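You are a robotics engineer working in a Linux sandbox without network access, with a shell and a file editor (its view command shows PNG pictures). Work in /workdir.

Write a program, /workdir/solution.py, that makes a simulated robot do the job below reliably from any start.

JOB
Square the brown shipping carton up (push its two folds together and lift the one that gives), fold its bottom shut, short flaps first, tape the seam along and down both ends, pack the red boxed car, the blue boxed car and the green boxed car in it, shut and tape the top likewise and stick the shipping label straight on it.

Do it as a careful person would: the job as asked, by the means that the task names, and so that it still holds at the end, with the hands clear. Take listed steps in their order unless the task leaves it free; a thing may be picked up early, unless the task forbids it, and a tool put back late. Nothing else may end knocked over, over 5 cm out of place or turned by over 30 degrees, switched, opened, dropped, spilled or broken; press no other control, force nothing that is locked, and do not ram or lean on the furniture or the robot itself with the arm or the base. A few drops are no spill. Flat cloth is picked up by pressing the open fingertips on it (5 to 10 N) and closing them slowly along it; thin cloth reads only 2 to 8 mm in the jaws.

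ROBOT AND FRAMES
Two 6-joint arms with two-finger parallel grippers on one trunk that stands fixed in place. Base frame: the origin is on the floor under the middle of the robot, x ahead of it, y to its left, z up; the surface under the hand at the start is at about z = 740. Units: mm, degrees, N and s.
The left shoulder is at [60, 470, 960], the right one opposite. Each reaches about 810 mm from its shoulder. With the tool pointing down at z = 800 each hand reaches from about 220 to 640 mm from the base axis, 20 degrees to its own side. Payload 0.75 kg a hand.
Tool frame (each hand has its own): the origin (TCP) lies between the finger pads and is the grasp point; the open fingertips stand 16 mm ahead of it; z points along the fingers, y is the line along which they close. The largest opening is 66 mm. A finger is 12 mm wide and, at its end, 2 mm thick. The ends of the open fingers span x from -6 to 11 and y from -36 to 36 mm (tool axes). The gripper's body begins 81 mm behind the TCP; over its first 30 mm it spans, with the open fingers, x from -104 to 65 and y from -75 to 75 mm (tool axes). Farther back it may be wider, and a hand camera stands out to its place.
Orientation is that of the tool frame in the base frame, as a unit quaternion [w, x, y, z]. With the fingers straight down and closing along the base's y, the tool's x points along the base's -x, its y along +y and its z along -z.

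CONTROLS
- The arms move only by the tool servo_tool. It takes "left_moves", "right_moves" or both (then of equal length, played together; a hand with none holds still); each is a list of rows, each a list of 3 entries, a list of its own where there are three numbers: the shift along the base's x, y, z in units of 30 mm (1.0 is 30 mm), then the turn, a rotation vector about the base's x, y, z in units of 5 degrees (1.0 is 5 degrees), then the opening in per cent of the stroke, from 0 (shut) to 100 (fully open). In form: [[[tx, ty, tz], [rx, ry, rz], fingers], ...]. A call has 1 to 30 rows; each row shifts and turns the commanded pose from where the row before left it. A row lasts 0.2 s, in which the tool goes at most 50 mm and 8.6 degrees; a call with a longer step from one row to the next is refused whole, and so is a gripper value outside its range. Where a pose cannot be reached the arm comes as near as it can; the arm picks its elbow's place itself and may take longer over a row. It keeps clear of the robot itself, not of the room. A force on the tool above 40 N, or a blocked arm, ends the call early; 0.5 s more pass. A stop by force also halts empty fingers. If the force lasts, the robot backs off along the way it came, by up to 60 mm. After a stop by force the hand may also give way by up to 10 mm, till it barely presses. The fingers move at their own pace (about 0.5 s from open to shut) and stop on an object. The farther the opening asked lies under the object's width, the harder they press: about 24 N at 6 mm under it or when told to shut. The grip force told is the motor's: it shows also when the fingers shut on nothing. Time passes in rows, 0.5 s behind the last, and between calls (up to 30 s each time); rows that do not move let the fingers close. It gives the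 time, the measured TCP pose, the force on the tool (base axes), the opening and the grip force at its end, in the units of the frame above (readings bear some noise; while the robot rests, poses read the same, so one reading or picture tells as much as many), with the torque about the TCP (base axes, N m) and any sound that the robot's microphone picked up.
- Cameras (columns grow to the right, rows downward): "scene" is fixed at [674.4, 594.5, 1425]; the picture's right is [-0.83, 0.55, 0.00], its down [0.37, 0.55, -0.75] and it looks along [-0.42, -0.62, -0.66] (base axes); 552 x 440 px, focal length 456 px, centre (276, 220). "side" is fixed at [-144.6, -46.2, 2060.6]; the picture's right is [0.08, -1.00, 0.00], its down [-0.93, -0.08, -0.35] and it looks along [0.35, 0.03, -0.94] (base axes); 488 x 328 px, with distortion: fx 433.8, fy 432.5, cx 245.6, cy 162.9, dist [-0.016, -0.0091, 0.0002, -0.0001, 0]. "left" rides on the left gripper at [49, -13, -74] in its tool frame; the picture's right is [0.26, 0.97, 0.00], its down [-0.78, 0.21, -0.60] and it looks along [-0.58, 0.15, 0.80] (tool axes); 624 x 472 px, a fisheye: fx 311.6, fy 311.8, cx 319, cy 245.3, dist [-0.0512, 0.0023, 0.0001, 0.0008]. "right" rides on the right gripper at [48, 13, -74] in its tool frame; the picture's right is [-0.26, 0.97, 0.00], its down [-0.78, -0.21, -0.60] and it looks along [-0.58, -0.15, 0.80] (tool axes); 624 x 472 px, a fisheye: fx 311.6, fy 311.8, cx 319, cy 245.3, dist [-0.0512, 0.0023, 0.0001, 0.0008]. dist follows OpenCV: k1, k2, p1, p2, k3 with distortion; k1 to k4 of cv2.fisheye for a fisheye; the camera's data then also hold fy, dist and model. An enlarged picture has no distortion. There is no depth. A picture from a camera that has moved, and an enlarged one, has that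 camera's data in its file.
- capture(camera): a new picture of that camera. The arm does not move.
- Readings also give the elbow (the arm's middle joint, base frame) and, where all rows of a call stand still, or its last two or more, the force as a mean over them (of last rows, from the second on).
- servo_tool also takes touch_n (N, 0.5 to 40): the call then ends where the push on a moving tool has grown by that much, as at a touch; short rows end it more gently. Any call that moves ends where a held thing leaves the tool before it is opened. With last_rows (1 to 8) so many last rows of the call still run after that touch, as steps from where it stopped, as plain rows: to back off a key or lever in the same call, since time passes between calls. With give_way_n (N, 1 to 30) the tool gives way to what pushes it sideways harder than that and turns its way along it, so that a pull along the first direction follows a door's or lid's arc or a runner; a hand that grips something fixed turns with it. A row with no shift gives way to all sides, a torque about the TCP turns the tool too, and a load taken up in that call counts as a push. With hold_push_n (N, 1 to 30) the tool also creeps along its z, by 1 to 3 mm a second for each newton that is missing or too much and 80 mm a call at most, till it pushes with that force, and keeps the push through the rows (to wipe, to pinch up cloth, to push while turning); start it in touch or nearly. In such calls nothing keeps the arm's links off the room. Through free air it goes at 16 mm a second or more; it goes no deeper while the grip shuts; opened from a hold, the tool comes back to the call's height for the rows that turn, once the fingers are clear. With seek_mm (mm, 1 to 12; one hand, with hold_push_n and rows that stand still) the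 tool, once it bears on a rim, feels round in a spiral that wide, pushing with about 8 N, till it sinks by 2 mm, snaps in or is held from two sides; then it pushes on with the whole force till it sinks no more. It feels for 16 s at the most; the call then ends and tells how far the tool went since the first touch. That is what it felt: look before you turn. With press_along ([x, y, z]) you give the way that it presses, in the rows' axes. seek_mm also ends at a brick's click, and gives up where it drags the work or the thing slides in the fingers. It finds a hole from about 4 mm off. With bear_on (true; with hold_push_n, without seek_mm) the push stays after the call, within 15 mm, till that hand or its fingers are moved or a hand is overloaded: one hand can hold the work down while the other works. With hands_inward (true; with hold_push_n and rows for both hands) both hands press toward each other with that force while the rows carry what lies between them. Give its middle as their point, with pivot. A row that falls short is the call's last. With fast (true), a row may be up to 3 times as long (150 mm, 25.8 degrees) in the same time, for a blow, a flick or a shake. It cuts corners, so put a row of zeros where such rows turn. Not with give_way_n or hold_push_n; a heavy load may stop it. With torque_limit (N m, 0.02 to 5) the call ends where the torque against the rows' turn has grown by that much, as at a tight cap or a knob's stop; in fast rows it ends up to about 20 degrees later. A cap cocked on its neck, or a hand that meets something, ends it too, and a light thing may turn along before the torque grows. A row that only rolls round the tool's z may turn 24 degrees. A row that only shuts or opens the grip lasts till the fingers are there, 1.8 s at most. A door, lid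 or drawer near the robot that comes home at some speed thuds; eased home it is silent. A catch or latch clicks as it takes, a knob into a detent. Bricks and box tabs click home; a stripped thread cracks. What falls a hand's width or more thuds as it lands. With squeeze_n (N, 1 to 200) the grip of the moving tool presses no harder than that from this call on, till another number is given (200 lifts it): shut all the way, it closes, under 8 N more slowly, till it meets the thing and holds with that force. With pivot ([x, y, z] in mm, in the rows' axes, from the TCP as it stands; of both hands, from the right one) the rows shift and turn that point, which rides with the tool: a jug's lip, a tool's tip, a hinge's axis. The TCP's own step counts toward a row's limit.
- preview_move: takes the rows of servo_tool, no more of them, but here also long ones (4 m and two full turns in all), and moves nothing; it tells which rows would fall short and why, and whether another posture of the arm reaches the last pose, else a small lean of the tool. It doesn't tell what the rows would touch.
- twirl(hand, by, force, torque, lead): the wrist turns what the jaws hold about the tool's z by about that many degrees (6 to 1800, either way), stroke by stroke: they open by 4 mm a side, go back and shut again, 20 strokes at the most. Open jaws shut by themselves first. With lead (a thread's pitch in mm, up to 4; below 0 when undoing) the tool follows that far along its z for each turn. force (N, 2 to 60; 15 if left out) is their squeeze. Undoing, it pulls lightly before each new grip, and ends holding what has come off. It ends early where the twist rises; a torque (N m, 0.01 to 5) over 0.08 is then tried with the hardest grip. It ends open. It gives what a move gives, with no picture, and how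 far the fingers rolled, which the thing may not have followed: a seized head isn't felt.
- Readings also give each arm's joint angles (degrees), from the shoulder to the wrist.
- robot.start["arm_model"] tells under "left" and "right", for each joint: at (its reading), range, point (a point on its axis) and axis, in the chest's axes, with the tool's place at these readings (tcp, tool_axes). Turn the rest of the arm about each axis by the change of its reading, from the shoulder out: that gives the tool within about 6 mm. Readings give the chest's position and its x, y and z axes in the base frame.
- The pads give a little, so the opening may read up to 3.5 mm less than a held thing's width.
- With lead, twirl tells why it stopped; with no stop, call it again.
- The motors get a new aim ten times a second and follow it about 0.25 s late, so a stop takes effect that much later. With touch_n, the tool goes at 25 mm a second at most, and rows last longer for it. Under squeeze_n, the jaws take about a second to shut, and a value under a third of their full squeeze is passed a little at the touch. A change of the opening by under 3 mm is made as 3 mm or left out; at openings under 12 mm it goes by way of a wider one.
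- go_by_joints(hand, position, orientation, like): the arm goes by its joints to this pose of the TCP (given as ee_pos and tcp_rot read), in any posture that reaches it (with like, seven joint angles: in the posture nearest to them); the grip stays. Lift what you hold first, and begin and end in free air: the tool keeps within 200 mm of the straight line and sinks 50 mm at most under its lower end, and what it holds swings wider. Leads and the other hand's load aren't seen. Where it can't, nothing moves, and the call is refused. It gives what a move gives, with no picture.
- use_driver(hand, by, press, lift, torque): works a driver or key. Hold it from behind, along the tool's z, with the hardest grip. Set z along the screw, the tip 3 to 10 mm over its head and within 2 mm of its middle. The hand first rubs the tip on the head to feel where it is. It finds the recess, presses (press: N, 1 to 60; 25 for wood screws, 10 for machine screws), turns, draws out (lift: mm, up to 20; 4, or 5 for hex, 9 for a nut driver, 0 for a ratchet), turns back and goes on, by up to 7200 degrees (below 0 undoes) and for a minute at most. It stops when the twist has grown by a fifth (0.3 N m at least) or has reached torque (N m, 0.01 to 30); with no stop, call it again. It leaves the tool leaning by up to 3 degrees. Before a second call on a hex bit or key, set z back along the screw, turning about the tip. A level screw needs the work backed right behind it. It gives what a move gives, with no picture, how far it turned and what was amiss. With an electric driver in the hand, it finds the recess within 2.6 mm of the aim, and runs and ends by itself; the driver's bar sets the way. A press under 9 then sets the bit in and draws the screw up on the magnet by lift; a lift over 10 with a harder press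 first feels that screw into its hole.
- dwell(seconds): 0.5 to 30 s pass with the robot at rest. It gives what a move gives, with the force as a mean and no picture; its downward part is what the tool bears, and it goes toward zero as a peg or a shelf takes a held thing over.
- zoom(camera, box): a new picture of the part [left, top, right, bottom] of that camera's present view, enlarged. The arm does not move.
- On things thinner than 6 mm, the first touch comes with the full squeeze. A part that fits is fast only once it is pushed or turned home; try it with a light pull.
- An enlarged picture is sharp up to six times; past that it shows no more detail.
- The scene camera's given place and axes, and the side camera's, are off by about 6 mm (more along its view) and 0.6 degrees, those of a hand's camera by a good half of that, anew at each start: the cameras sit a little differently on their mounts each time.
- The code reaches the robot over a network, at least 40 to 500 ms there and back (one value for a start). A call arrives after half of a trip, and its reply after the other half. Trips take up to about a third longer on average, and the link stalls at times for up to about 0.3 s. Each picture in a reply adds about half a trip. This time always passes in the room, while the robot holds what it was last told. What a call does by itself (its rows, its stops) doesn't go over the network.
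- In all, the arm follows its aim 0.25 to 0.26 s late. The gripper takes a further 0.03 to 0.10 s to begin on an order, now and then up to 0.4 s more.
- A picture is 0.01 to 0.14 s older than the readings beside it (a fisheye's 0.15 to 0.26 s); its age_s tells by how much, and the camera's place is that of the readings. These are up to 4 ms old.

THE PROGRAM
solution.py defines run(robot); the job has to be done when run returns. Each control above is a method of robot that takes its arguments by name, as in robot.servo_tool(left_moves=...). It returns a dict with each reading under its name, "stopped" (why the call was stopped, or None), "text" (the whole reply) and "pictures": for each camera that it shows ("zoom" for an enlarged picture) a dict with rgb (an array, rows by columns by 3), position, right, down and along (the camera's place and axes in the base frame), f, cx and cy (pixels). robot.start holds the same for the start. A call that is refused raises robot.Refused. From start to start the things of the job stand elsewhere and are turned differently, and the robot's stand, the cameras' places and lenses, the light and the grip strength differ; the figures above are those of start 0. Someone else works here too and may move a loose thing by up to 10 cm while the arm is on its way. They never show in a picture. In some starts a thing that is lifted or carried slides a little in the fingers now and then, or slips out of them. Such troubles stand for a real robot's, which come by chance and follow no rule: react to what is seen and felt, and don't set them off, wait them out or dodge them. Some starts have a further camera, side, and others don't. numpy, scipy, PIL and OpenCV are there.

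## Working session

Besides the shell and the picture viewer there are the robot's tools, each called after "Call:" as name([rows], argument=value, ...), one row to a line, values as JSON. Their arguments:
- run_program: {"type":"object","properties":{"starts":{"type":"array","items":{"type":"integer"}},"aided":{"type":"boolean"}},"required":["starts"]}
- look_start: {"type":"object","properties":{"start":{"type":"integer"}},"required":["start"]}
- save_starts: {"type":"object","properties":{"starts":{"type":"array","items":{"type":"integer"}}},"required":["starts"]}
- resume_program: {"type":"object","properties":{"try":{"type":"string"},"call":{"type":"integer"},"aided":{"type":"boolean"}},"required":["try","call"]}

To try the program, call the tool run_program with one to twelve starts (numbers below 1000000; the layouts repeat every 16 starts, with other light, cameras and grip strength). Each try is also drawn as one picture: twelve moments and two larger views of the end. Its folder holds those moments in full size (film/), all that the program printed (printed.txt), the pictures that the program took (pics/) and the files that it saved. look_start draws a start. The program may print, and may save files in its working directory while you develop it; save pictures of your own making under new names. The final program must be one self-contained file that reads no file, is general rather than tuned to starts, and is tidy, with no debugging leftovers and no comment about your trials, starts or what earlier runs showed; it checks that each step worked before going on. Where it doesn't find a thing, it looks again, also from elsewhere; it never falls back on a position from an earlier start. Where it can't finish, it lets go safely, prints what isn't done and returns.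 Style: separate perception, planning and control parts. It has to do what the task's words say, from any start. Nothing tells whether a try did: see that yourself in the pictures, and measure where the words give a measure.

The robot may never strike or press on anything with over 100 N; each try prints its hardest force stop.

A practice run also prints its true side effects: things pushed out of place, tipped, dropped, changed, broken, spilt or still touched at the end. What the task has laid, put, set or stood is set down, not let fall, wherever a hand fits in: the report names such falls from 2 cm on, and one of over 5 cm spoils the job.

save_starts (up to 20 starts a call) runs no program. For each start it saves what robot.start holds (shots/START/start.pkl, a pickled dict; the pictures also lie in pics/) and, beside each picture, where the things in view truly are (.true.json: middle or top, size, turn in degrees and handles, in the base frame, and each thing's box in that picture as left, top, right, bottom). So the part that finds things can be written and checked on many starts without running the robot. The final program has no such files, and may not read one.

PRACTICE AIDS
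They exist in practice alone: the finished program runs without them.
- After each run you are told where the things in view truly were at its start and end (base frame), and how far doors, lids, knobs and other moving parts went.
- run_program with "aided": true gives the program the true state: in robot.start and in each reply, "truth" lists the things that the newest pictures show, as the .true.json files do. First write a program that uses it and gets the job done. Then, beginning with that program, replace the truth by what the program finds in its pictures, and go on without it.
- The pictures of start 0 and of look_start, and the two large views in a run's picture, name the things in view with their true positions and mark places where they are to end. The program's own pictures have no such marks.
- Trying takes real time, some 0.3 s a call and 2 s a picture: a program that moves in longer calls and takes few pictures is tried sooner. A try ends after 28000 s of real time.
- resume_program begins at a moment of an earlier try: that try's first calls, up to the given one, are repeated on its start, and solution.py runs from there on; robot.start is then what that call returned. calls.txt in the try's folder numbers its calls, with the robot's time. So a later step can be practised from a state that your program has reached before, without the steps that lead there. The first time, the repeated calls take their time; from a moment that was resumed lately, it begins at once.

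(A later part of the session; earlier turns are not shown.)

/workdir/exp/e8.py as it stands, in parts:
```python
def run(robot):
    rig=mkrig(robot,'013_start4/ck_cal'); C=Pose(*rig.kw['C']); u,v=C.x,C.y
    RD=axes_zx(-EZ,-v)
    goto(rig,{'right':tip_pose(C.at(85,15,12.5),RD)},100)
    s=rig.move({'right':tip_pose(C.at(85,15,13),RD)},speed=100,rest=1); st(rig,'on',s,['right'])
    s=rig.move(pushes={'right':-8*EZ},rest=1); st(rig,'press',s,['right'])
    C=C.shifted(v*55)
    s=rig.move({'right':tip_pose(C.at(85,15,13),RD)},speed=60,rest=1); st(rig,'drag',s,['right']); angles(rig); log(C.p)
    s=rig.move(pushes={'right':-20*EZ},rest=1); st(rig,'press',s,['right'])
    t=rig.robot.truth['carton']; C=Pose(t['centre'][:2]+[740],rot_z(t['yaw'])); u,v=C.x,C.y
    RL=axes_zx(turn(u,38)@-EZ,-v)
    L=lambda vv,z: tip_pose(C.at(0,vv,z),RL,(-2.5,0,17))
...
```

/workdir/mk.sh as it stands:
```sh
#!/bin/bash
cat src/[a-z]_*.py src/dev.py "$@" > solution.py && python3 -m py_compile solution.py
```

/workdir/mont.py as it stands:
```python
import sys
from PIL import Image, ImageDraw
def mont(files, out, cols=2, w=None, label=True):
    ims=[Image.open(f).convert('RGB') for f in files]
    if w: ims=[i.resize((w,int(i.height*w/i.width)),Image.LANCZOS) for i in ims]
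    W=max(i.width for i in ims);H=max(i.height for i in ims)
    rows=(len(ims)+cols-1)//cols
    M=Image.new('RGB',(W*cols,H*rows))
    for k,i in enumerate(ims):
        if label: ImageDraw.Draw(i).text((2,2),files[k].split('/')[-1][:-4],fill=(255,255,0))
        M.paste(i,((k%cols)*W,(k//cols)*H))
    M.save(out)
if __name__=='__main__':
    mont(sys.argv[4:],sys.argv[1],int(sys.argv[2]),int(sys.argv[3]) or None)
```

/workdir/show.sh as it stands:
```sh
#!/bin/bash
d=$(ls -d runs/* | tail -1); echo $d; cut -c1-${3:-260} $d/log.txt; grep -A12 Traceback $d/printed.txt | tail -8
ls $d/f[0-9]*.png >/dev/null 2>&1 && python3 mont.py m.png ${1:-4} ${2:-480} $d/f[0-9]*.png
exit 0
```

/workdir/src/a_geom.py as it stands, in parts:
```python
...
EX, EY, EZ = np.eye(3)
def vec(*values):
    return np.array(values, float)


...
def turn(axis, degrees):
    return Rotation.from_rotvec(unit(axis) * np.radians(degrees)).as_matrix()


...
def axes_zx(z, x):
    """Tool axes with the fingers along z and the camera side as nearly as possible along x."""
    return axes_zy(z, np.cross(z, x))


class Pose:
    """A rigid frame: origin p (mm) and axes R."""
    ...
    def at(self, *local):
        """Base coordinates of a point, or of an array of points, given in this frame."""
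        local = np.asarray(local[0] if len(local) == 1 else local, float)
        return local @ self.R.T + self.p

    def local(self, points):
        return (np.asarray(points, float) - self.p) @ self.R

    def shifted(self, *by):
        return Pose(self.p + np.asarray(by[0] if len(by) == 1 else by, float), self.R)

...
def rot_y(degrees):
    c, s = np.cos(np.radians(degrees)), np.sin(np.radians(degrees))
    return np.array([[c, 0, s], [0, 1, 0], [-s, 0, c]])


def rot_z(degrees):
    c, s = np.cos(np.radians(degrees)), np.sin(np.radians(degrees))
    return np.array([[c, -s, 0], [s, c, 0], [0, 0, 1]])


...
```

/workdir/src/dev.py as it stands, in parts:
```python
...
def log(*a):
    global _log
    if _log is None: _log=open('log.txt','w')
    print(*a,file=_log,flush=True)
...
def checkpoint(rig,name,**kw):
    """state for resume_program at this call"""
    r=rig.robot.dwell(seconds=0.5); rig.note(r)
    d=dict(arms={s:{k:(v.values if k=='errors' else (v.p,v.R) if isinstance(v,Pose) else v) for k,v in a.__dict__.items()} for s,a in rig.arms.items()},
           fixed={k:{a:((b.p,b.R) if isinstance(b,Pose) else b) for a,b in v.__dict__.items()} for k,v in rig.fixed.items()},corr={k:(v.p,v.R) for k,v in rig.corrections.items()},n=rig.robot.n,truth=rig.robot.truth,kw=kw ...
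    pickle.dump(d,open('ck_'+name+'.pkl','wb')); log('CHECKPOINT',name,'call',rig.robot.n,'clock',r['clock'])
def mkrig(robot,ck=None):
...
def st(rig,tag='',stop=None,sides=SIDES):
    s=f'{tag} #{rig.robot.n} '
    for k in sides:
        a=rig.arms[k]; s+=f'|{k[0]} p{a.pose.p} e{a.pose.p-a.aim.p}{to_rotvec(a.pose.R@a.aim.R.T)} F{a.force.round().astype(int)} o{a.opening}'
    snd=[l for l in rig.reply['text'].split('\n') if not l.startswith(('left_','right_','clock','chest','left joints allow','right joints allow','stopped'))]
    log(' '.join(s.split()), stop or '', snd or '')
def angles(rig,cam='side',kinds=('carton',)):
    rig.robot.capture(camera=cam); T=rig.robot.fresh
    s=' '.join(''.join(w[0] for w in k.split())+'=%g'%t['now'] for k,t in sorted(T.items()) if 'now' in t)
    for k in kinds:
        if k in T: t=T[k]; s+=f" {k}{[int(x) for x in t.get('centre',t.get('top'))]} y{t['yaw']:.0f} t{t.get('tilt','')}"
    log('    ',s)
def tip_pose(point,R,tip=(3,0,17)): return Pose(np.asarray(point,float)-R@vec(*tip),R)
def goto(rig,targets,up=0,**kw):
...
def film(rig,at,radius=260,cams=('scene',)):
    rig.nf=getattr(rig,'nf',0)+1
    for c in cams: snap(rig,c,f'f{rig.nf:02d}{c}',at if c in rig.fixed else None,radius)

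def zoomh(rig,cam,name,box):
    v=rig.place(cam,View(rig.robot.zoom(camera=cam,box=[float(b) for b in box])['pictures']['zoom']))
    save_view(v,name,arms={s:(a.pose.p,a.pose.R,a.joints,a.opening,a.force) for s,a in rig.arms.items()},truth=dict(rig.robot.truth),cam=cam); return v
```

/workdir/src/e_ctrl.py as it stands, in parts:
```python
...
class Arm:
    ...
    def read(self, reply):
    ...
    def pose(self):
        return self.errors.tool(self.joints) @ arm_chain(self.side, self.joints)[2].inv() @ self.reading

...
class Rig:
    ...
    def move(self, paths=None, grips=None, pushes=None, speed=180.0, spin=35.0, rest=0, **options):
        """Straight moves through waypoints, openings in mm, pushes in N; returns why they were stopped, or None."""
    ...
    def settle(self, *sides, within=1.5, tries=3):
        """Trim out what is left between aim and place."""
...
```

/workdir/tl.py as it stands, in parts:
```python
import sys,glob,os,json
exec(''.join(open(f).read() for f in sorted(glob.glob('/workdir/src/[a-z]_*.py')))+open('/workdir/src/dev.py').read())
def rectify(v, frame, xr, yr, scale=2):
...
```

Call:
resume_program(try="013_start4", call=48, aided=true)

```text
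start 4: the program crashed; ended at 127 s after 3 calls; force stops 0; side effects: ship carton back is still touched; picture: runs/019_start4/film.png
truly, at the start (base frame, mm): brown shipping carton middle [396.0, 104.0, 742.0], turned -105.0 degrees; red boxed car middle [308.0, 383.0, 761.0], turned -74.0 degrees; brown shipping carton inside top [351.0, 116.0, 816.0], turned -105.0 degrees; blue boxed car middle [395.0, 399.0, 761.0], turned -92.0 degrees; green boxed car middle [531.0, 328.0, 761.0], turned -60.0 degrees; shipping label middle [584.0, -281.0, 815.0], turned -66.0 degrees; brown shipping carton back bottom flap middle [271.0, -12.0, 751.0], turned to 0.0 degrees (shut 90.0, open 0.0); brown shipping carton back wall middle [358.0, -36.0, 751.0], turned to 178.0 degrees (shut 90.0, open 0.0); brown shipping carton front bottom flap middle [309.0, 127.0, 742.0], turned to 0.0 degrees (shut 90.0, open 0.0); brown shipping carton back top flap middle [445.0, -60.0, 751.0], turned to 0.0 degrees (shut 90.0, open 0.0); brown shipping carton left bottom flap middle [321.0, 153.0, 748.0], turned to 0.0 degrees (shut 90.0, open 0.0); brown shipping carton left wall middle [404.0, 130.0, 748.0], turned to 2.0 degrees (shut 90.0, open 0.0); brown shipping carton front top flap middle [483.0, 80.0, 742.0], turned to 0.0 degrees (shut 90.0, open 0.0); brown shipping carton left top flap middle [487.0, 107.0, 748.0], turned to 0.0 degrees (shut 90.0, open 0.0); red tape gun middle [405.0, -314.0, 769.0], turned -72.0 degrees; label feeder middle [608.0, -270.0, 777.0], turned -66.0 degrees
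truly, at the end (base frame, mm): brown shipping carton middle [396.0, 104.0, 742.0], turned -105.0 degrees; red boxed car middle [308.0, 383.0, 761.0], turned -74.0 degrees; brown shipping carton inside top [351.0, 116.0, 816.0], turned -105.0 degrees; blue boxed car middle [395.0, 399.0, 761.0], turned -92.0 degrees; green boxed car middle [531.0, 328.0, 761.0], turned -60.0 degrees; shipping label middle [584.0, -281.0, 815.0], turned -66.0 degrees; brown shipping carton back wall middle [358.0, -36.0, 751.0], turned to 178.0 degrees (shut 90.0, open 0.0); brown shipping carton back top flap middle [445.0, -60.0, 751.0], turned to 0.0 degrees (shut 90.0, open 0.0); brown shipping carton left wall middle [404.0, 130.0, 748.0], turned to 2.0 degrees (shut 90.0, open 0.0); brown shipping carton front top flap middle [483.0, 80.0, 742.0], turned to 0.1 degrees (shut 90.0, open 0.0); brown shipping carton back bottom flap middle [271.0, -12.0, 751.0], turned to 0.0 degrees (shut 90.0, open 0.0); brown shipping carton left top flap middle [487.0, 107.0, 748.0], turned to 0.0 degrees (shut 90.0, open 0.0); brown shipping carton front bottom flap middle [309.0, 127.0, 742.0], turned to 0.0 degrees (shut 90.0, open 0.0); brown shipping carton left bottom flap middle [321.0, 153.0, 748.0], turned to 0.0 degrees (shut 90.0, open 0.0); red tape gun middle [405.0, -314.0, 769.0], turned -72.0 degrees; label feeder middle [608.0, -270.0, 777.0], turned -66.0 degrees
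truly, parts that move: brown shipping carton back bottom flap turns from 90 (shut) to 0 (open) degrees: 0 at the start, 0 to 0 on the way, 0 at the end; brown shipping carton back wall turns from 90 (shut) to 0 (open) degrees: 178 at the start, 178 to 178 on the way, 178 at the end; brown shipping carton front bottom flap turns from 90 (shut) to 0 (open) degrees: 0 at the start, 0 to 0 on the way, 0 at the end; brown shipping carton back top flap turns from 90 (shut) to 0 (open) degrees: 0 at the start, 0 to 0 on the way, 0 at the end; brown shipping carton left bottom flap turns from 90 (shut) to 0 (open) degrees: 0 at the start, 0 to 0 on the way, 0 at the end; brown shipping carton left wall turns from 90 (shut) to 0 (open) degrees: 2 at the start, 2 to 2 on the way, 2 at the end; brown shipping carton front top flap turns from 90 (shut) to 0 (open) degrees: 0 at the start, 0 to 0.1 on the way, 0.1 at the end; brown shipping carton left top flap turns from 90 (shut) to 0 (open) degrees: 0 at the start, 0 to 0 on the way, 0 at the end
Traceback (most recent call last):
  File "solution.py", line 850, in run
    s=rig.move({'right':tip_pose(C.at(85,15,13),RD)},speed=60,rest=1); st(rig,'drag',s,['right']); angles(rig); log(C.p)
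  File "solution.py", line 646, in move
    return self.play(self.steps(paths, speed, spin), rest, pushes, **options)
           ~~~~~~~~~^^^^^^^^^^^^^^^^^^^^^^^^^^^^^^^^^^^^^^^^^^^^^^^^^^^^^^^^^
  File "solution.py", line 656, in play
    rows = {side + "_moves": [self.arms[side].row(aim, push) for aim, push in plan[first:first + 30]]
                              ~~~~~~~~~~~~~~~~~~~^^^^^^^^^^^
  File "solution.py", line 593, in row
    order = self.order(aim, push)
  File "solution.py", line 583, in order
    raise Trouble(f"the {self.side} arm cannot reach {aim.p.round()}")
<run_path>.Trouble: the right arm cannot reach [441.   1. 770.]
```

```bash
cd /workdir && ./show.sh 4 440 200
```

```text
runs/019_start4
goto right [57.  58.7 31.5 -2.  88.  74.1]
on #50 |r p[387.1 18.3 773. ] e[-1.3 2.7 3. ][ 0.1 -0.3 0.2] F[2 2 3] o66.1  
press #51 |r p[386.9 17.8 771.6] e[-1.5 2.2 1.6][ 0.2 -0.4 0.2] F[2 3 8] o66.1  
  File "solution.py", line 850, in run
    s=rig.move({'right':tip_pose(C.at(85,15,13),RD)},speed=60,rest=1); st(rig,'drag',s,['right']); angles(rig); log(C.p)
  File "solution.py", line 646, in move
    return self.play(self.steps(paths, speed, spin), rest, pushes, **options)
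           ~~~~~~~~~^^^^^^^^^^^^^^^^^^^^^^^^^^^^^^^^^^^^^^^^^^^^^^^^^^^^^^^^^
  File "solution.py", line 656, in play
    rows = {side + "_moves": [self.arms[side].row(aim, push) for aim, push in plan[first:first + 30]]
                              ~~~~~~~~~~~~~~~~~~~^^^^^^^^^^^
```

View /workdir/m.png

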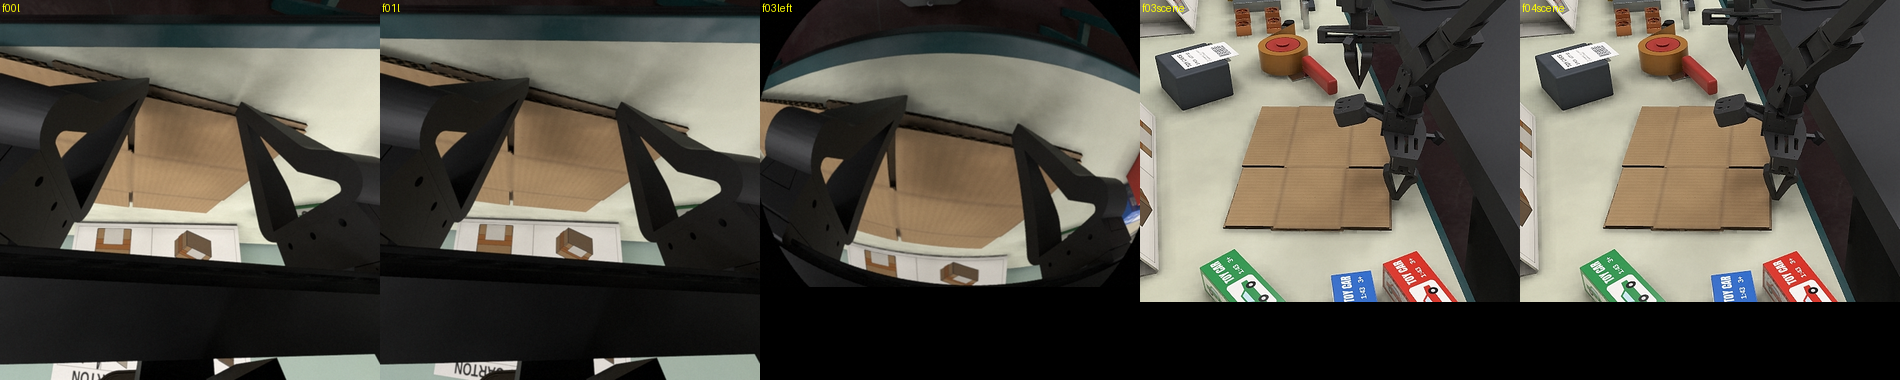

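```bash
cd /workdir && sed -i 's|^ls \$d/f|rm -f m.png; ls $d/f|' show.sh && python3 - <<'E'
s=open('exp/e8.py').read()
s=s.replace("RD=axes_zx(-EZ,-v)","RD=axes_zx(turn(v,35)@-EZ,u); tp=lambda p,R: tip_pose(p,R,(9,0,17))")
s=s.replace("tip_pose(C.at(85,15,12.5),RD)","tp(C.at(85,15,12.5),RD)").replace("tip_pose(C.at(85,15,13),RD)","tp(C.at(85,15,13),RD)")
open('exp/e8.py','w').write(s)
E
./mk.sh exp/e8.py
```

```text
(no output)
```

Call:
resume_program(try="013_start4", call=48, aided=true)

```text
start 4: the program ran to its end; ended at 195 s after 61 calls; force stops 0; side effects: ship carton front bottom is still touched; ship carton back bottom is still touched; picture: runs/020_start4/film.png
truly, at the start (base frame, mm): brown shipping carton middle [396.0, 104.0, 742.0], turned -105.0 degrees; red boxed car middle [308.0, 383.0, 761.0], turned -74.0 degrees; brown shipping carton inside top [351.0, 116.0, 816.0], turned -105.0 degrees; blue boxed car middle [395.0, 399.0, 761.0], turned -92.0 degrees; green boxed car middle [531.0, 328.0, 761.0], turned -60.0 degrees; shipping label middle [584.0, -281.0, 815.0], turned -66.0 degrees; brown shipping carton back bottom flap middle [271.0, -12.0, 751.0], turned to 0.0 degrees (shut 90.0, open 0.0); brown shipping carton back wall middle [358.0, -36.0, 751.0], turned to 178.0 degrees (shut 90.0, open 0.0); brown shipping carton front bottom flap middle [309.0, 127.0, 742.0], turned to 0.0 degrees (shut 90.0, open 0.0); brown shipping carton back top flap middle [445.0, -60.0, 751.0], turned to 0.0 degrees (shut 90.0, open 0.0); brown shipping carton left bottom flap middle [321.0, 153.0, 748.0], turned to 0.0 degrees (shut 90.0, open 0.0); brown shipping carton left wall middle [404.0, 130.0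, 748.0], turned to 2.0 degrees (shut 90.0, open 0.0); brown shipping carton front top flap middle [483.0, 80.0, 742.0], turned to 0.0 degrees (shut 90.0, open 0.0); brown shipping carton left top flap middle [487.0, 107.0, 748.0], turned to 0.0 degrees (shut 90.0, open 0.0); red tape gun middle [405.0, -314.0, 769.0], turned -72.0 degrees; label feeder middle [608.0, -270.0, 777.0], turned -66.0 degrees
truly, at the end (base frame, mm): brown shipping carton middle [455.0, 95.0, 742.0], turned -103.0 degrees; red boxed car middle [308.0, 383.0, 761.0], turned -74.0 degrees; brown shipping carton inside top [410.0, 106.0, 816.0], turned -103.0 degrees; blue boxed car middle [395.0, 399.0, 761.0], turned -92.0 degrees; green boxed car middle [531.0, 328.0, 761.0], turned -60.0 degrees; shipping label middle [584.0, -281.0, 815.0], turned -66.0 degrees; brown shipping carton front bottom flap middle [368.0, 115.0, 742.0], turned to 0.0 degrees (shut 90.0, open 0.0); brown shipping carton left bottom flap middle [378.0, 141.0, 753.0], turned to -7.0 degrees (shut 90.0, open 0.0); brown shipping carton left wall middle [462.0, 122.0, 748.0], turned to 2.0 degrees (shut 90.0, open 0.0); brown shipping carton back bottom flap middle [335.0, -26.0, 750.0], turned to 0.5 degrees (shut 90.0, open 0.0); brown shipping carton right bottom flap middle [332.0, -54.0, 744.0], turned to -0.1 degrees (shut 90.0, open 0.0); brown shipping carton right wall middle [416.0, -73.0, 744.0], turned to 2.0 degrees (shut 90.0, open 0.0); brown shipping carton back wall middle [423.0, -46.0, 751.0], turned to 178.0 degrees (shut 90.0, open 0.0); red tape gun middle [406.0, -322.0, 769.0], turned -75.0 degrees; brown shipping carton right top flap middle [500.0, -93.0, 744.0], turned to 0.2 degrees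 (shut 90.0, open 0.0); brown shipping carton left top flap middle [546.0, 102.0, 748.0], turned to 0.0 degrees (shut 90.0, open 0.0)
truly, parts that move: brown shipping carton back bottom flap turns from 90 (shut) to 0 (open) degrees: 0 at the start, 0 to 0.5 on the way, 0.5 at the end; brown shipping carton back wall turns from 90 (shut) to 0 (open) degrees: 178 at the start, 178 to 178 on the way, 178 at the end; brown shipping carton front bottom flap turns from 90 (shut) to 0 (open) degrees: 0 at the start, -0.1 to 0 on the way, 0 at the end; brown shipping carton back top flap turns from 90 (shut) to 0 (open) degrees: 0 at the start, 0 to 0 on the way, 0 at the end; brown shipping carton left bottom flap turns from 90 (shut) to 0 (open) degrees: 0 at the start, -24.8 to 0 on the way, -7 at the end; brown shipping carton left wall turns from 90 (shut) to 0 (open) degrees: 2 at the start, 2 to 2 on the way, 2 at the end; brown shipping carton front top flap turns from 90 (shut) to 0 (open) degrees: 0 at the start, 0 to 0.3 on the way, 0.3 at the end; brown shipping carton left top flap turns from 90 (shut) to 0 (open) degrees: 0 at the start, 0 to 0 on the way, 0 at the end
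```

```bash
cd /workdir && ./show.sh 4 440 200
```

```text
runs/020_start4
goto right [ 52.9  33.3  86.1  23.4  28.4 -38.4]
on #50 |r p[382.5 16.1 774.4] e[-2.4 2. 2.4][0. 0. 0.1] F[-6 -8 5] o66.1  
press #51 |r p[382.6 16.4 774. ] e[-2.3 2.2 1.9][ 0.1 -0.2 0.4] F[0 0 8] o66.1  
drag #52 |r p[423.8 7.7 774. ] e[-14.1 8.4 1.9][ 0. -0.1 1.7] F[-10 -8 10] o65.8  
     bbf=0 btf=0 bw=178 fbf=0 ftf=0.1 lbf=0 ltf=0 lw=2 rbf=-0 rw=2 carton[432, 96, 742] y-103 t0
[447.   87.5 740. ]
press #54 |r p[424. 7.1 773.8] e[-13.8 7.8 1.8][-0.1 0. 2. ] F[-3 1 16] o65.8  
goto left [ 70.2  11.  122.3 -55.   38.4 100.9]
above #58 |l p[287.8 129.3 771.3] e[-0.5 0.1 -0.6][-0.4 -0.1 0.7] F[ 2 -5 -8] o66.1|r p[424.1 7. 773.9] e[-13.7 7.6 1.8][-0.1 0.1 2.2] F[-3 0 15] o65.8  
down #59 |l p[287.6 129.4 761.4] e[-0.7 0.2 0.6][-0.1 -0.1 0.4] F[-3 6 4] o66.1  
CHECKPOINT pre call 60 clock 140.6
touch #61 |l p[296.9 124.3 760.8] e[-5.1 -1.7 -0.1][-0.3 0.2 -0.1] F[-5 6 4] o66.1  
     bbf=0 btf=0 bw=178 fbf=0 ftf=0.1 lbf=0 ltf=0 lw=2 rbf=-0 rw=2 carton[432, 95, 742] y-103 t0
push #63 |l p[299.3 124.3 762.7] e[-2.7 -1.7 1.9][ 0.1 -0.4 0.1] F[-6 6 -1] o65.8  
     bbf=0 btf=0 bw=178 fbf=0 ftf=0.1 lbf=-2.1 ltf=0 lw=2 rbf=-0 rw=2 carton[434, 95, 742] y-104 t0
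arc8 #66 |l p[300.5 123.5 769.8] e[-3.1 -2.2 0.6][ 0. -0.2 0.1] F[-1 -5 -9] o66.1  
     bbf=0 btf=0 bw=178 fbf=0 ftf=0.1 lbf=-7.6 ltf=0 lw=2 rbf=-0 rw=2 carton[435, 94, 742] y-104 t0
arc16 #68 |l p[302.2 123.8 776.3] e[-5.2 -1. -1.5][ 0.6 0.1 -0.3] F[ -3 1 -10] o66.1  
     bbf=0 btf=0 bw=178 fbf=0 ftf=0.2 lbf=-11.9 ltf=0 lw=2 rbf=-0 rw=2 carton[435, 94, 742] y-104 t0
arc25 #70 |l p[305. 122.9 781.6] e[-8.5 -0.4 -4.5][ 0.7 0.7 -0.6] F[ -3 1 -10] o65.8  
     bbf=0 btf=0 bw=178 fbf=0 ftf=0.3 lbf=-16 ltf=0 lw=2 rbf=-0 rw=2 carton[437, 94, 742] y-104 t0
arc40 #72 |l p[314.6 119.9 792.2] e[-10.3 -0.8 -5. ][ 0.9 0.7 -1. ] F[-5 2 -9] o65.8  
     bbf=0 btf=0 bw=178 fbf=0 ftf=0.3 lbf=-24.4 ltf=0 lw=2 rbf=-0 rw=2 carton[443, 90, 742] y-105 t0
under #76 |l p[318.6 115. 761.1] e[-13.6 -4.1 -1.8][ 0.2 0.5 -1.4] F[-12 10 9] o65.5  
     bbf=0 btf=0 bw=178 fbf=-0 ftf=0.3 lbf=-1.1 ltf=0 lw=2 rbf=-0 rw=2 carton[452, 83, 742] y-106 t0
pin #78 |l p[318.5 115. 760.7] e[-13.7 -4.1 -2.2][-0.2 1. -1.1] F[-3 -1 17] o65.8  
     bbf=0 btf=0 bw=178 fbf=-0.1 ftf=0.3 lbf=-7 ltf=0 lw=2 rbf=-0 rw=2 carton[453, 83, 742] y-106 t0
goto right [ 46.9  18.9 113.1   9.9  34.8 142.7]
down #88 |l p[318.9 115.2 760.7] e[-13.3 -3.8 -2.2][-0. 1.3 -0.7] F[-6 2 18] o65.1|r p[ 336.1 -149.7 759.8] e[ 1.1 -3.4 0.5][-0.3 -0. -0.4] F[ -9 -11 13] o0.0  
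CHECKPOINT pinned call 89 clock 173.6
in #90 |l p[318.7 115.2 760.5] e[-13.5 -3.8 -2.4][ 0.2 1.3 -1.1] F[-6 -1 18] o65.1|r p[ 342.5 -144.4 763.4] e[7.5 1.9 4.1][ 0.9 -0.9 -0.7] F[-3 -5 -3] o0.0  
     bbf=0.5 btf=0 bw=178 fbf=0 lbf=-7 ltf=0 lw=2 rbf=-0 rw=2 carton[455, 94, 742] y-104 t0
up5 #92 |r p[ 341.7 -142.1 770.9] e[6.6 3.6 3.2][ 1. -0.7 -0.3] F[ 0 0 -8] o0.0  
     bbf=0.5 btf=0 bw=178 fbf=0 lbf=-7 ltf=0 lw=2 rbf=-0.1 rw=2 carton[455, 95, 742] y-103 t0
up10 #94 |r p[ 341.9 -140.8 782.6] e[6.3 3.3 2.4][ 1. -0.7 -0.3] F[ 0 -2 -8] o0.0  
     bbf=0.5 btf=0 bw=178 fbf=0 lbf=-7 ltf=0 lw=2 rbf=-0.1 rw=2 carton[455, 95, 742] y-103 t0
up16 #96 |r p[ 343.4 -137.5 798. ] e[7.1 3.2 3. ][ 1.1 -0.8 -0.2] F[ 1 0 -7] o0.0  
     bbf=0.5 btf=0 bw=178 fbf=0 lbf=-7 ltf=0 lw=2 rbf=-0.1 rw=2 carton[455, 95, 742] y-103 t0
up24 #98 |r p[ 344.2 -131.5 816.8] e[6.4 2.6 2.8][ 0.7 -0.9 -0.3] F[ 1 0 -7] o0.0  
     bbf=0.5 btf=0 bw=178 fbf=0 ftf=0.3 lbf=-7 ltf=0 lw=2 rbf=-0.1 rw=2 carton[455, 95, 742] y-103 t0
up35 #100 |r p[ 346.8 -117.7 841.2] e[5.9 2.9 3. ][ 0.6 -0.8 -0.3] F[ 0 -1 -7] o0.0  
     bbf=0.5 btf=0 bw=178 fbf=0 ftf=0.3 lbf=-7 ltf=0 lw=2 rbf=-0.1 rw=2 carton[455, 95, 742] y-103 t0
     bbf=0.5 bw=178 fbf=0 ftf=0.3 lbf=-7 ltf=0 lw=2 rbf=-0.1 rw=2 carton[455, 95, 742] y-103 t0
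     bbf=0.5 bw=178 fbf=0 ftf=0.3 lbf=-7 ltf=0 lw=2 rbf=-0.1 rw=2 carton[455, 95, 742] y-103 t0
CHECKPOINT open call 109 clock 195.1
```

View /workdir/m.png

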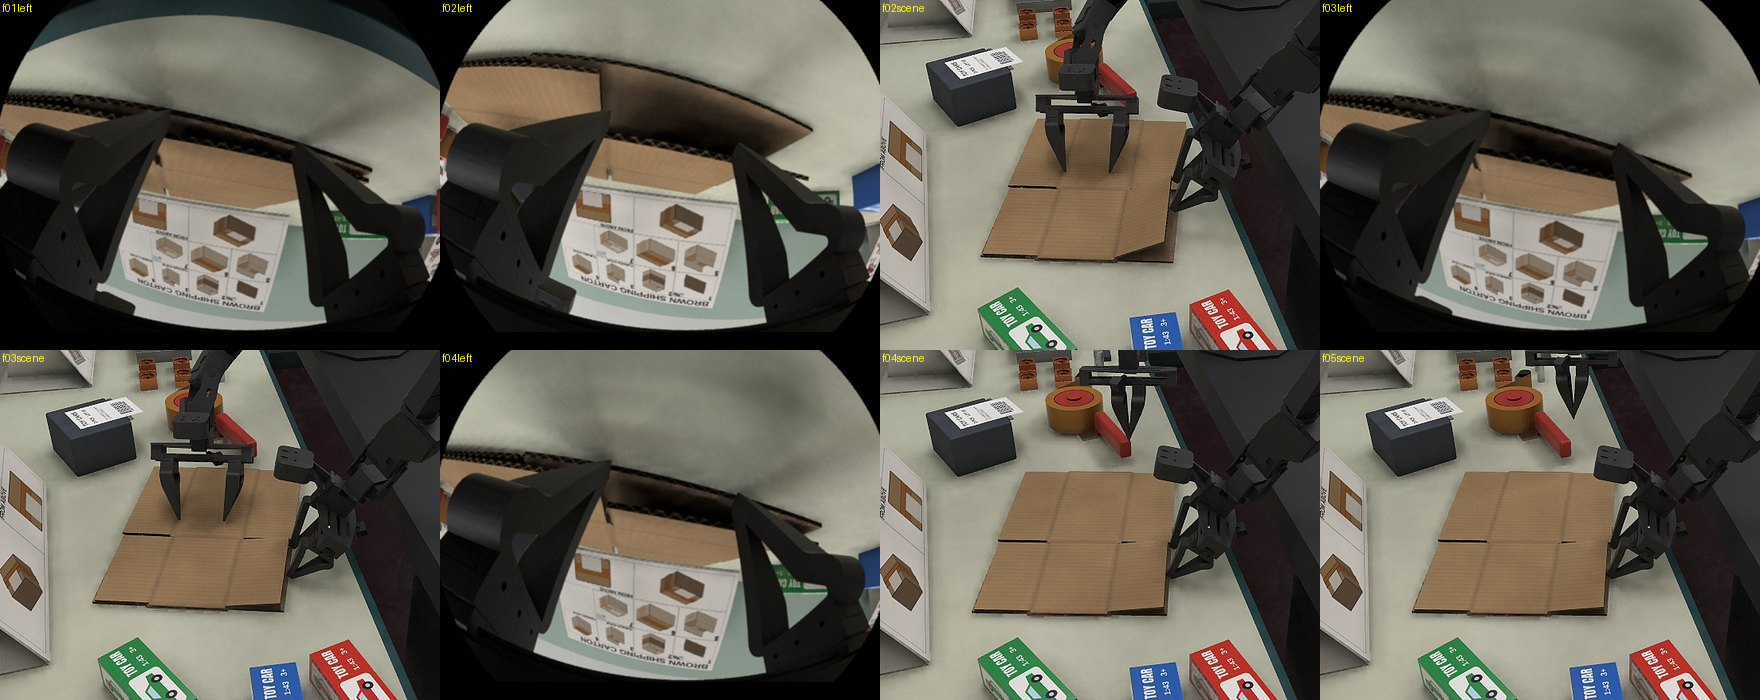

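```bash
cd /workdir && cat >> src/dev.py <<'E'
def tcarton(rig):
    t=rig.robot.truth['carton']; return Pose(t['centre'][:2]+[740],rot_z(t['yaw']))
E
cat > exp/e9.py <<'E'
def run(robot):
    rig=mkrig(robot,'020_start4/ck_pre'); C=Pose(*rig.kw['C']); u,v=C.x,C.y
    for a in rig.arms.values(): a.push=getattr(a,'push',np.zeros(3))
    RL=axes_zx(turn(u,38)@-EZ,-v)
    L=lambda vv,z: tip_pose(C.at(-22,vv,z),RL,(-2.5,0,17))
    s=rig.move({'left':L(-135,9)},speed=40)
    s=rig.move({'left':L(-121,9)},pushes={'left':5*v},speed=20,rest=1); st(rig,'touch',s,['left']); angles(rig)
    a=np.radians(22); s=rig.move({'left':L(-53-67*np.cos(a),8+67*np.sin(a))},speed=30,rest=1); st(rig,'arc',s,['left']); angles(rig)
    s=rig.move({'left':rig.left.aim.shifted(-25*v)},pushes={'left':0*v},speed=30,rest=1); st(rig,'off',s,['left']); angles(rig)
    rig.robot.dwell(seconds=3); angles(rig); C=tcarton(rig)
    s=rig.move({'left':[L(-135,11),L(-116,11)]},speed=30,rest=1); st(rig,'under',s,['left']); angles(rig)
    film(rig,C.at(70,0,40),cams=('left',))
    for a,r in ((25,60),(45,56),(60,56)):
        s=rig.move({'left':L(-53-r*np.cos(np.radians(a)),8+r*np.sin(np.radians(a)))},speed=30,rest=1); st(rig,f'arc{a}',s,['left']); angles(rig)
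    film(rig,C.at(70,0,40),cams=('left','scene'))
    s=rig.move({'left':rig.left.aim.shifted(-55*v)},speed=40,rest=1); st(rig,'off',s,['left']); angles(rig)
    rig.robot.dwell(seconds=3); angles(rig); C=tcarton(rig)
    s=rig.move({'left':[L(-135,14),L(-92,14),L(-92,11)]},speed=40,rest=1); st(rig,'under',s,['left']); angles(rig)
    s=rig.move(pushes={'left':-22*EZ},rest=1); st(rig,'pin',s,['left']); angles(rig)
    film(rig,C.at(70,0,40),cams=('left','scene'))
    s=rig.move({'right':rig.right.aim.shifted(0,0,60)},pushes={'right':0*EZ})
    angles(rig); C=tcarton(rig); u,v=C.x,C.y
    RR=lambda t: axes_zx(turn(v,t)@-EZ,-u)
    R=lambda uu,z,t=14: tip_pose(C.at(uu,-45,z),RR(t),(9,0,17))
    rig.right.grip=0
    goto(rig,{'right':R(250,0)},80)
    s=rig.move({'right':R(250,20)},rest=1); rig.settle('right')
    s=rig.move({'right':[R(250,4),R(244,4)]},speed=30,rest=1); st(rig,'down',s)
    checkpoint(rig,'pinned',C=(C.p,C.R))
    s=rig.move(pushes={'right':-10*u},rest=1); st(rig,'in',s); angles(rig)
    for a in (5,10,16,24,35):
        p=vec(100,0,3.7)+rot_y(-a)@vec(145,0,0)
        s=rig.move({'right':R(p[0]-3,p[2]-4)},speed=30,rest=1); st(rig,f'up{a}',s,['right']); angles(rig)
    film(rig,C.at(70,0,40),cams=('left','scene'))
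    s=rig.move({'right':rig.right.aim.shifted(u*60+EZ*10)},pushes={'right':0*u},speed=50,rest=1); angles(rig); rig.robot.dwell(seconds=3); angles(rig); film(rig,C.at(70,0,40))
    checkpoint(rig,'open',C=(C.p,C.R))
E
python3 - <<'E'
s=open('/workdir/src/dev.py').read()
s=s.replace("for k,t in sorted(T.items()) if 'now' in t)","for k,t in sorted(T.items()) if 'now' in t and abs(t['now'])>0.9 and k not in ('back wall','right wall'))")
open('/workdir/src/dev.py','w').write(s)
E
./mk.sh exp/e9.py
```

```text
(no output)
```

Call:
resume_program(try="020_start4", call=60, aided=true)

```text
start 4: the program ran to its end; ended at 214 s after 59 calls; force stops 0; side effects: ship carton left bottom is still touched; picture: runs/021_start4/film.png
truly, at the start (base frame, mm): brown shipping carton middle [396.0, 104.0, 742.0], turned -105.0 degrees; red boxed car middle [308.0, 383.0, 761.0], turned -74.0 degrees; brown shipping carton inside top [351.0, 116.0, 816.0], turned -105.0 degrees; blue boxed car middle [395.0, 399.0, 761.0], turned -92.0 degrees; green boxed car middle [531.0, 328.0, 761.0], turned -60.0 degrees; shipping label middle [584.0, -281.0, 815.0], turned -66.0 degrees; brown shipping carton back bottom flap middle [271.0, -12.0, 751.0], turned to 0.0 degrees (shut 90.0, open 0.0); brown shipping carton back wall middle [358.0, -36.0, 751.0], turned to 178.0 degrees (shut 90.0, open 0.0); brown shipping carton front bottom flap middle [309.0, 127.0, 742.0], turned to 0.0 degrees (shut 90.0, open 0.0); brown shipping carton back top flap middle [445.0, -60.0, 751.0], turned to 0.0 degrees (shut 90.0, open 0.0); brown shipping carton left bottom flap middle [321.0, 153.0, 748.0], turned to 0.0 degrees (shut 90.0, open 0.0); brown shipping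 carton left wall middle [404.0, 130.0, 748.0], turned to 2.0 degrees (shut 90.0, open 0.0); brown shipping carton front top flap middle [483.0, 80.0, 742.0], turned to 0.0 degrees (shut 90.0, open 0.0); brown shipping carton left top flap middle [487.0, 107.0, 748.0], turned to 0.0 degrees (shut 90.0, open 0.0); red tape gun middle [405.0, -314.0, 769.0], turned -72.0 degrees; label feeder middle [608.0, -270.0, 777.0], turned -66.0 degrees
truly, at the end (base frame, mm): brown shipping carton middle [455.0, 81.0, 742.0], turned -104.0 degrees; red boxed car middle [308.0, 383.0, 761.0], turned -74.0 degrees; brown shipping carton inside top [410.0, 93.0, 816.0], turned -104.0 degrees; blue boxed car middle [395.0, 399.0, 761.0], turned -92.0 degrees; green boxed car middle [531.0, 328.0, 761.0], turned -60.0 degrees; shipping label middle [584.0, -281.0, 815.0], turned -66.0 degrees; brown shipping carton left bottom flap middle [378.0, 129.0, 748.0], turned to 0.8 degrees (shut 90.0, open 0.0); brown shipping carton front bottom flap middle [368.0, 103.0, 742.0], turned to -0.2 degrees (shut 90.0, open 0.0); brown shipping carton left wall middle [462.0, 108.0, 748.0], turned to 2.0 degrees (shut 90.0, open 0.0); brown shipping carton right bottom flap middle [330.0, -65.0, 744.0], turned to -0.0 degrees (shut 90.0, open 0.0); brown shipping carton right wall middle [414.0, -86.0, 744.0], turned to 2.0 degrees (shut 90.0, open 0.0); brown shipping carton back bottom flap middle [333.0, -38.0, 751.0], turned to 0.0 degrees (shut 90.0, open 0.0); brown shipping carton back wall middle [420.0, -59.0, 751.0], turned to 178.0 degrees (shut 90.0, open 0.0); red tape gun middle [414.0, -336.0, 769.0], turned -69.0 degrees; brown shipping carton right top flap middle [497.0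, -107.0, 744.0], turned to 0.0 degrees (shut 90.0, open 0.0); brown shipping carton left top flap middle [546.0, 87.0, 748.0], turned to 0.0 degrees (shut 90.0, open 0.0)
truly, parts that move: brown shipping carton back bottom flap turns from 90 (shut) to 0 (open) degrees: 0 at the start, 0 to 0 on the way, 0 at the end; brown shipping carton back wall turns from 90 (shut) to 0 (open) degrees: 178 at the start, 178 to 178 on the way, 178 at the end; brown shipping carton front bottom flap turns from 90 (shut) to 0 (open) degrees: 0 at the start, -0.2 to 0 on the way, -0.2 at the end; brown shipping carton back top flap turns from 90 (shut) to 0 (open) degrees: 0 at the start, 0 to 0 on the way, 0 at the end; brown shipping carton left bottom flap turns from 90 (shut) to 0 (open) degrees: 0 at the start, 0 to 0.9 on the way, 0.8 at the end; brown shipping carton left wall turns from 90 (shut) to 0 (open) degrees: 2 at the start, 2 to 2 on the way, 2 at the end; brown shipping carton front top flap turns from 90 (shut) to 0 (open) degrees: 0 at the start, 0 to 0.1 on the way, 0.1 at the end; brown shipping carton left top flap turns from 90 (shut) to 0 (open) degrees: 0 at the start, 0 to 0 on the way, 0 at the end
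```

```bash
cd /workdir && ./show.sh 4 400 200
```

```text
runs/021_start4
touch #62 |l p[301.6 143.4 762.9] e[-5.3 -4.1 2. ][-0. -0.1 -0.8] F[-6 5 4] o66.1  
     lw=2 carton[432, 95, 742] y-103 t0
arc #64 |l p[313. 142.9 787.6] e[ 0.4 -3.2 2.6][-0.5 -0.2 0.7] F[ 0 0 -6] o66.1  
     lw=2 carton[433, 95, 742] y-103 t0
off #66 |l p[287.4 151.1 786.1] e[-0.9 -0.6 1.2][-0.6 -0.1 0.9] F[ 2 -7 -7] o66.1  
     lw=2 carton[433, 95, 742] y-103 t0
     lw=2 carton[433, 95, 742] y-103 t0
under #70 |l p[306.5 143.6 764.7] e[-6.3 -1.7 1.8][ 0.1 0. -0.5] F[-9 10 10] o65.5  
     lw=2 carton[435, 93, 742] y-103 t0
arc25 #73 |l p[319.3 142.3 786.6] e[-1.9 -1.1 1.3][-0.2 0.3 0.7] F[-1 -1 -6] o66.1  
     lw=2 carton[436, 93, 742] y-103 t0
arc45 #75 |l p[333.2 139.5 800.5] e[-2.4 -0.6 1.1][-0.3 0.2 0.6] F[ 0 0 -6] o66.1  
     lw=2 carton[436, 93, 742] y-103 t0
arc60 #77 |l p[345.1 137.2 810.2] e[-1.8 -0.3 1.9][-0.3 0.2 0.7] F[-1 -2 -7] o66.1  
     lw=2 carton[436, 93, 742] y-103 t0
off #81 |l p[292.8 149.8 810.3] e[-0.5 -0.1 1.9][-0.2 -0. 0.4] F[ 2 -7 -7] o66.1  
     lw=2 carton[436, 93, 742] y-103 t0
     lw=2 carton[436, 93, 742] y-103 t0
under #85 |l p[329.6 132.9 769.1] e[-9.6 -5. 6.2][ 0.1 -0. -1.1] F[-14 16 19] o64.8  
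     lw=2 carton[452, 81, 742] y-105 t0
pin #87 |l p[329.6 132.9 767.7] e[-9.6 -5. 4.8][-1.4 0.6 0.4] F[-10 7 31] o64.8  
     lw=2 carton[452, 81, 742] y-105 t0
     lw=2 carton[453, 80, 742] y-105 t0
goto right [ 45.2  18.6 113.5   9.8  34.6 143.1]
down #98 |l p[330.1 133. 767.2] e[-9.1 -4.9 4.4][-1.9 1. 1.1] F[-6 4 25] o65.8|r p[ 339.6 -162.9 758.5] e[-3.5 -6.5 0.2][-1.3 1.1 -0.2] F[-14 -16 30] o0.0  
CHECKPOINT pinned call 99 clock 192.6
in #100 |l p[330.5 133. 767.2] e[-8.7 -4.9 4.4][-2.3 1. 1.3] F[-6 3 22] o66.1|r p[ 348.9 -158.9 760.3] e[ 5.9 -2.4 2. ][ 0. -0.6 -1. ] F[ -8 -10 3] o0.0  
     lw=2 carton[455, 81, 742] y-104 t0
up5 #102 |r p[ 347.3 -158.2 761.5] e[ 3.6 -4.2 -5.2][-0.6 -0. -0.8] F[-2 -5 -7] o0.0  
     lw=2 carton[455, 81, 742] y-104 t0
up10 #104 |r p[ 347.1 -153.2 774.9] e[ 3. -0.8 -4.3][-0.3 -0.2 -0.5] F[-1 0 -7] o0.0  
     lw=2 carton[455, 81, 742] y-104 t0
up16 #106 |r p[ 348.4 -149.9 789. ] e[ 3.4 -0.8 -5. ][-0.4 -0.1 -0.5] F[ 0 -1 -7] o0.0  
     lw=2 carton[455, 81, 742] y-104 t0
up24 #108 |r p[ 350.2 -142.6 808.9] e[ 3.4 -0.2 -4.1][-0.3 -0.2 -0.5] F[ 1 0 -7] o0.0  
     lw=2 carton[455, 81, 742] y-104 t0
up35 #110 |r p[ 353.6 -129.3 833.2] e[ 3.2 -0.1 -3.9][-0.5 -0.1 -0.3] F[-1 -1 -7] o0.0  
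     lw=2 carton[455, 81, 742] y-104 t0
     lw=2 carton[455, 81, 742] y-104 t0
     lw=2 carton[455, 81, 742] y-104 t0
CHECKPOINT open call 119 clock 213.8
```

View /workdir/m.png

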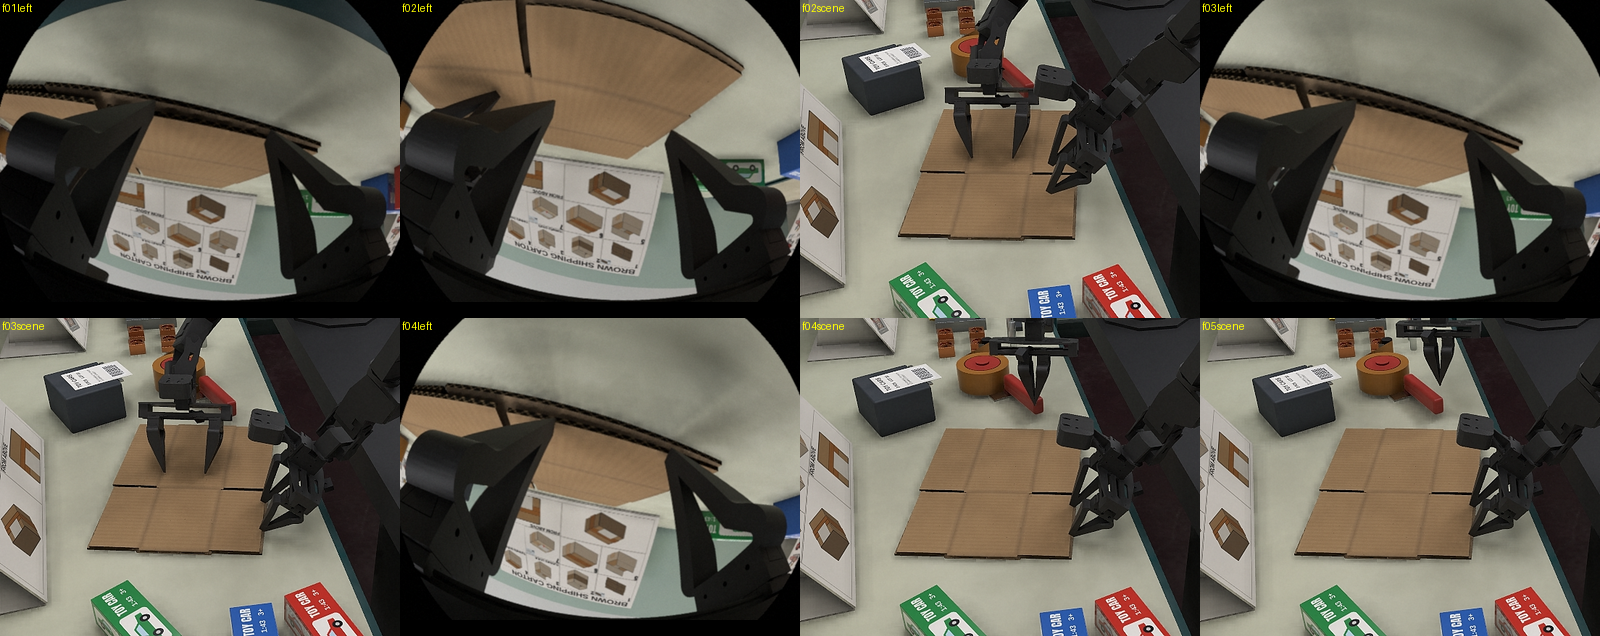

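```bash
cd /workdir && cat > exp/e10.py <<'E'
def run(robot):
    rig=mkrig(robot,'020_start4/ck_pre'); C=Pose(*rig.kw['C']); u,v=C.x,C.y
    RD=axes_zx(turn(v,35)@-EZ,u); tp=lambda p,R: tip_pose(p,R,(9,0,17))
    s=rig.move({'left':rig.left.aim.shifted(-15*v+80*EZ),'right':rig.right.pose},pushes={'right':0*EZ},rest=1)
    s=rig.move({'right':[rig.right.aim.shifted(0,0,20),tp(C.at(100,25,30),RD),tp(C.at(100,25,13),RD)]},speed=80)
    s=rig.move(pushes={'right':-22*EZ},rest=1); st(rig,'press',s,['right']); angles(rig); C=tcarton(rig); u,v=C.x,C.y
    RL=axes_zx(turn(u,50)@-EZ,u); sy=-np.sign(RL[2,1]); tip=(3,35*sy,17)
    L=lambda vv,z,uu=75: tip_pose(C.at(uu,vv,z),RL,tip)
    goto(rig,{'left':L(-134,0)},60)
    s=rig.move({'left':L(-134,12)},rest=1,speed=80); rig.settle('left'); st(rig,'above',s,['left'])
    s=rig.move({'left':L(-134,0)},pushes={'left':-5*EZ},speed=20,rest=1); st(rig,'table',s,['left'])
    z0=C.local(rig.left.pose.at(tip))[2]; log('z0',z0)
    s=rig.move({'left':L(-134,z0+5.5)},pushes={'left':0*EZ},speed=20,rest=1); rig.settle('left',within=0.7); st(rig,'ready',s,['left'])
    zoomh(rig,'left','f00l',(100,150,540,470))
    checkpoint(rig,'pre',C=(C.p,C.R),z0=z0)
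    s=rig.move({'left':L(-118,z0+5.5)},speed=20,rest=1); st(rig,'in',s,['left']); angles(rig)
    zoomh(rig,'left','f01l',(100,150,540,470)); rig.nf=1
    if rig.robot.truth['back bottom flap']['now']>-0.3: log('no entry'); 
    for a,r in ((12,62),(30,55),(50,55)):
        s=rig.move({'left':L(-53-r*np.cos(np.radians(a)),7+r*np.sin(np.radians(a)))},speed=30,rest=1); st(rig,f'arc{a}',s,['left']); angles(rig)
    film(rig,C.at(70,0,40),cams=('left','scene'))
    if rig.robot.truth['back bottom flap']['now']>-10: return
    s=rig.move({'left':[L(-105,30),L(-135,20)]},speed=40,rest=1); st(rig,'off',s,['left']); angles(rig)
    rig.robot.dwell(seconds=3); angles(rig); film(rig,C.at(70,0,40))
    checkpoint(rig,'raised',C=(C.p,C.R),z0=z0)
E
./mk.sh exp/e10.py
```

```text
(no output)
```

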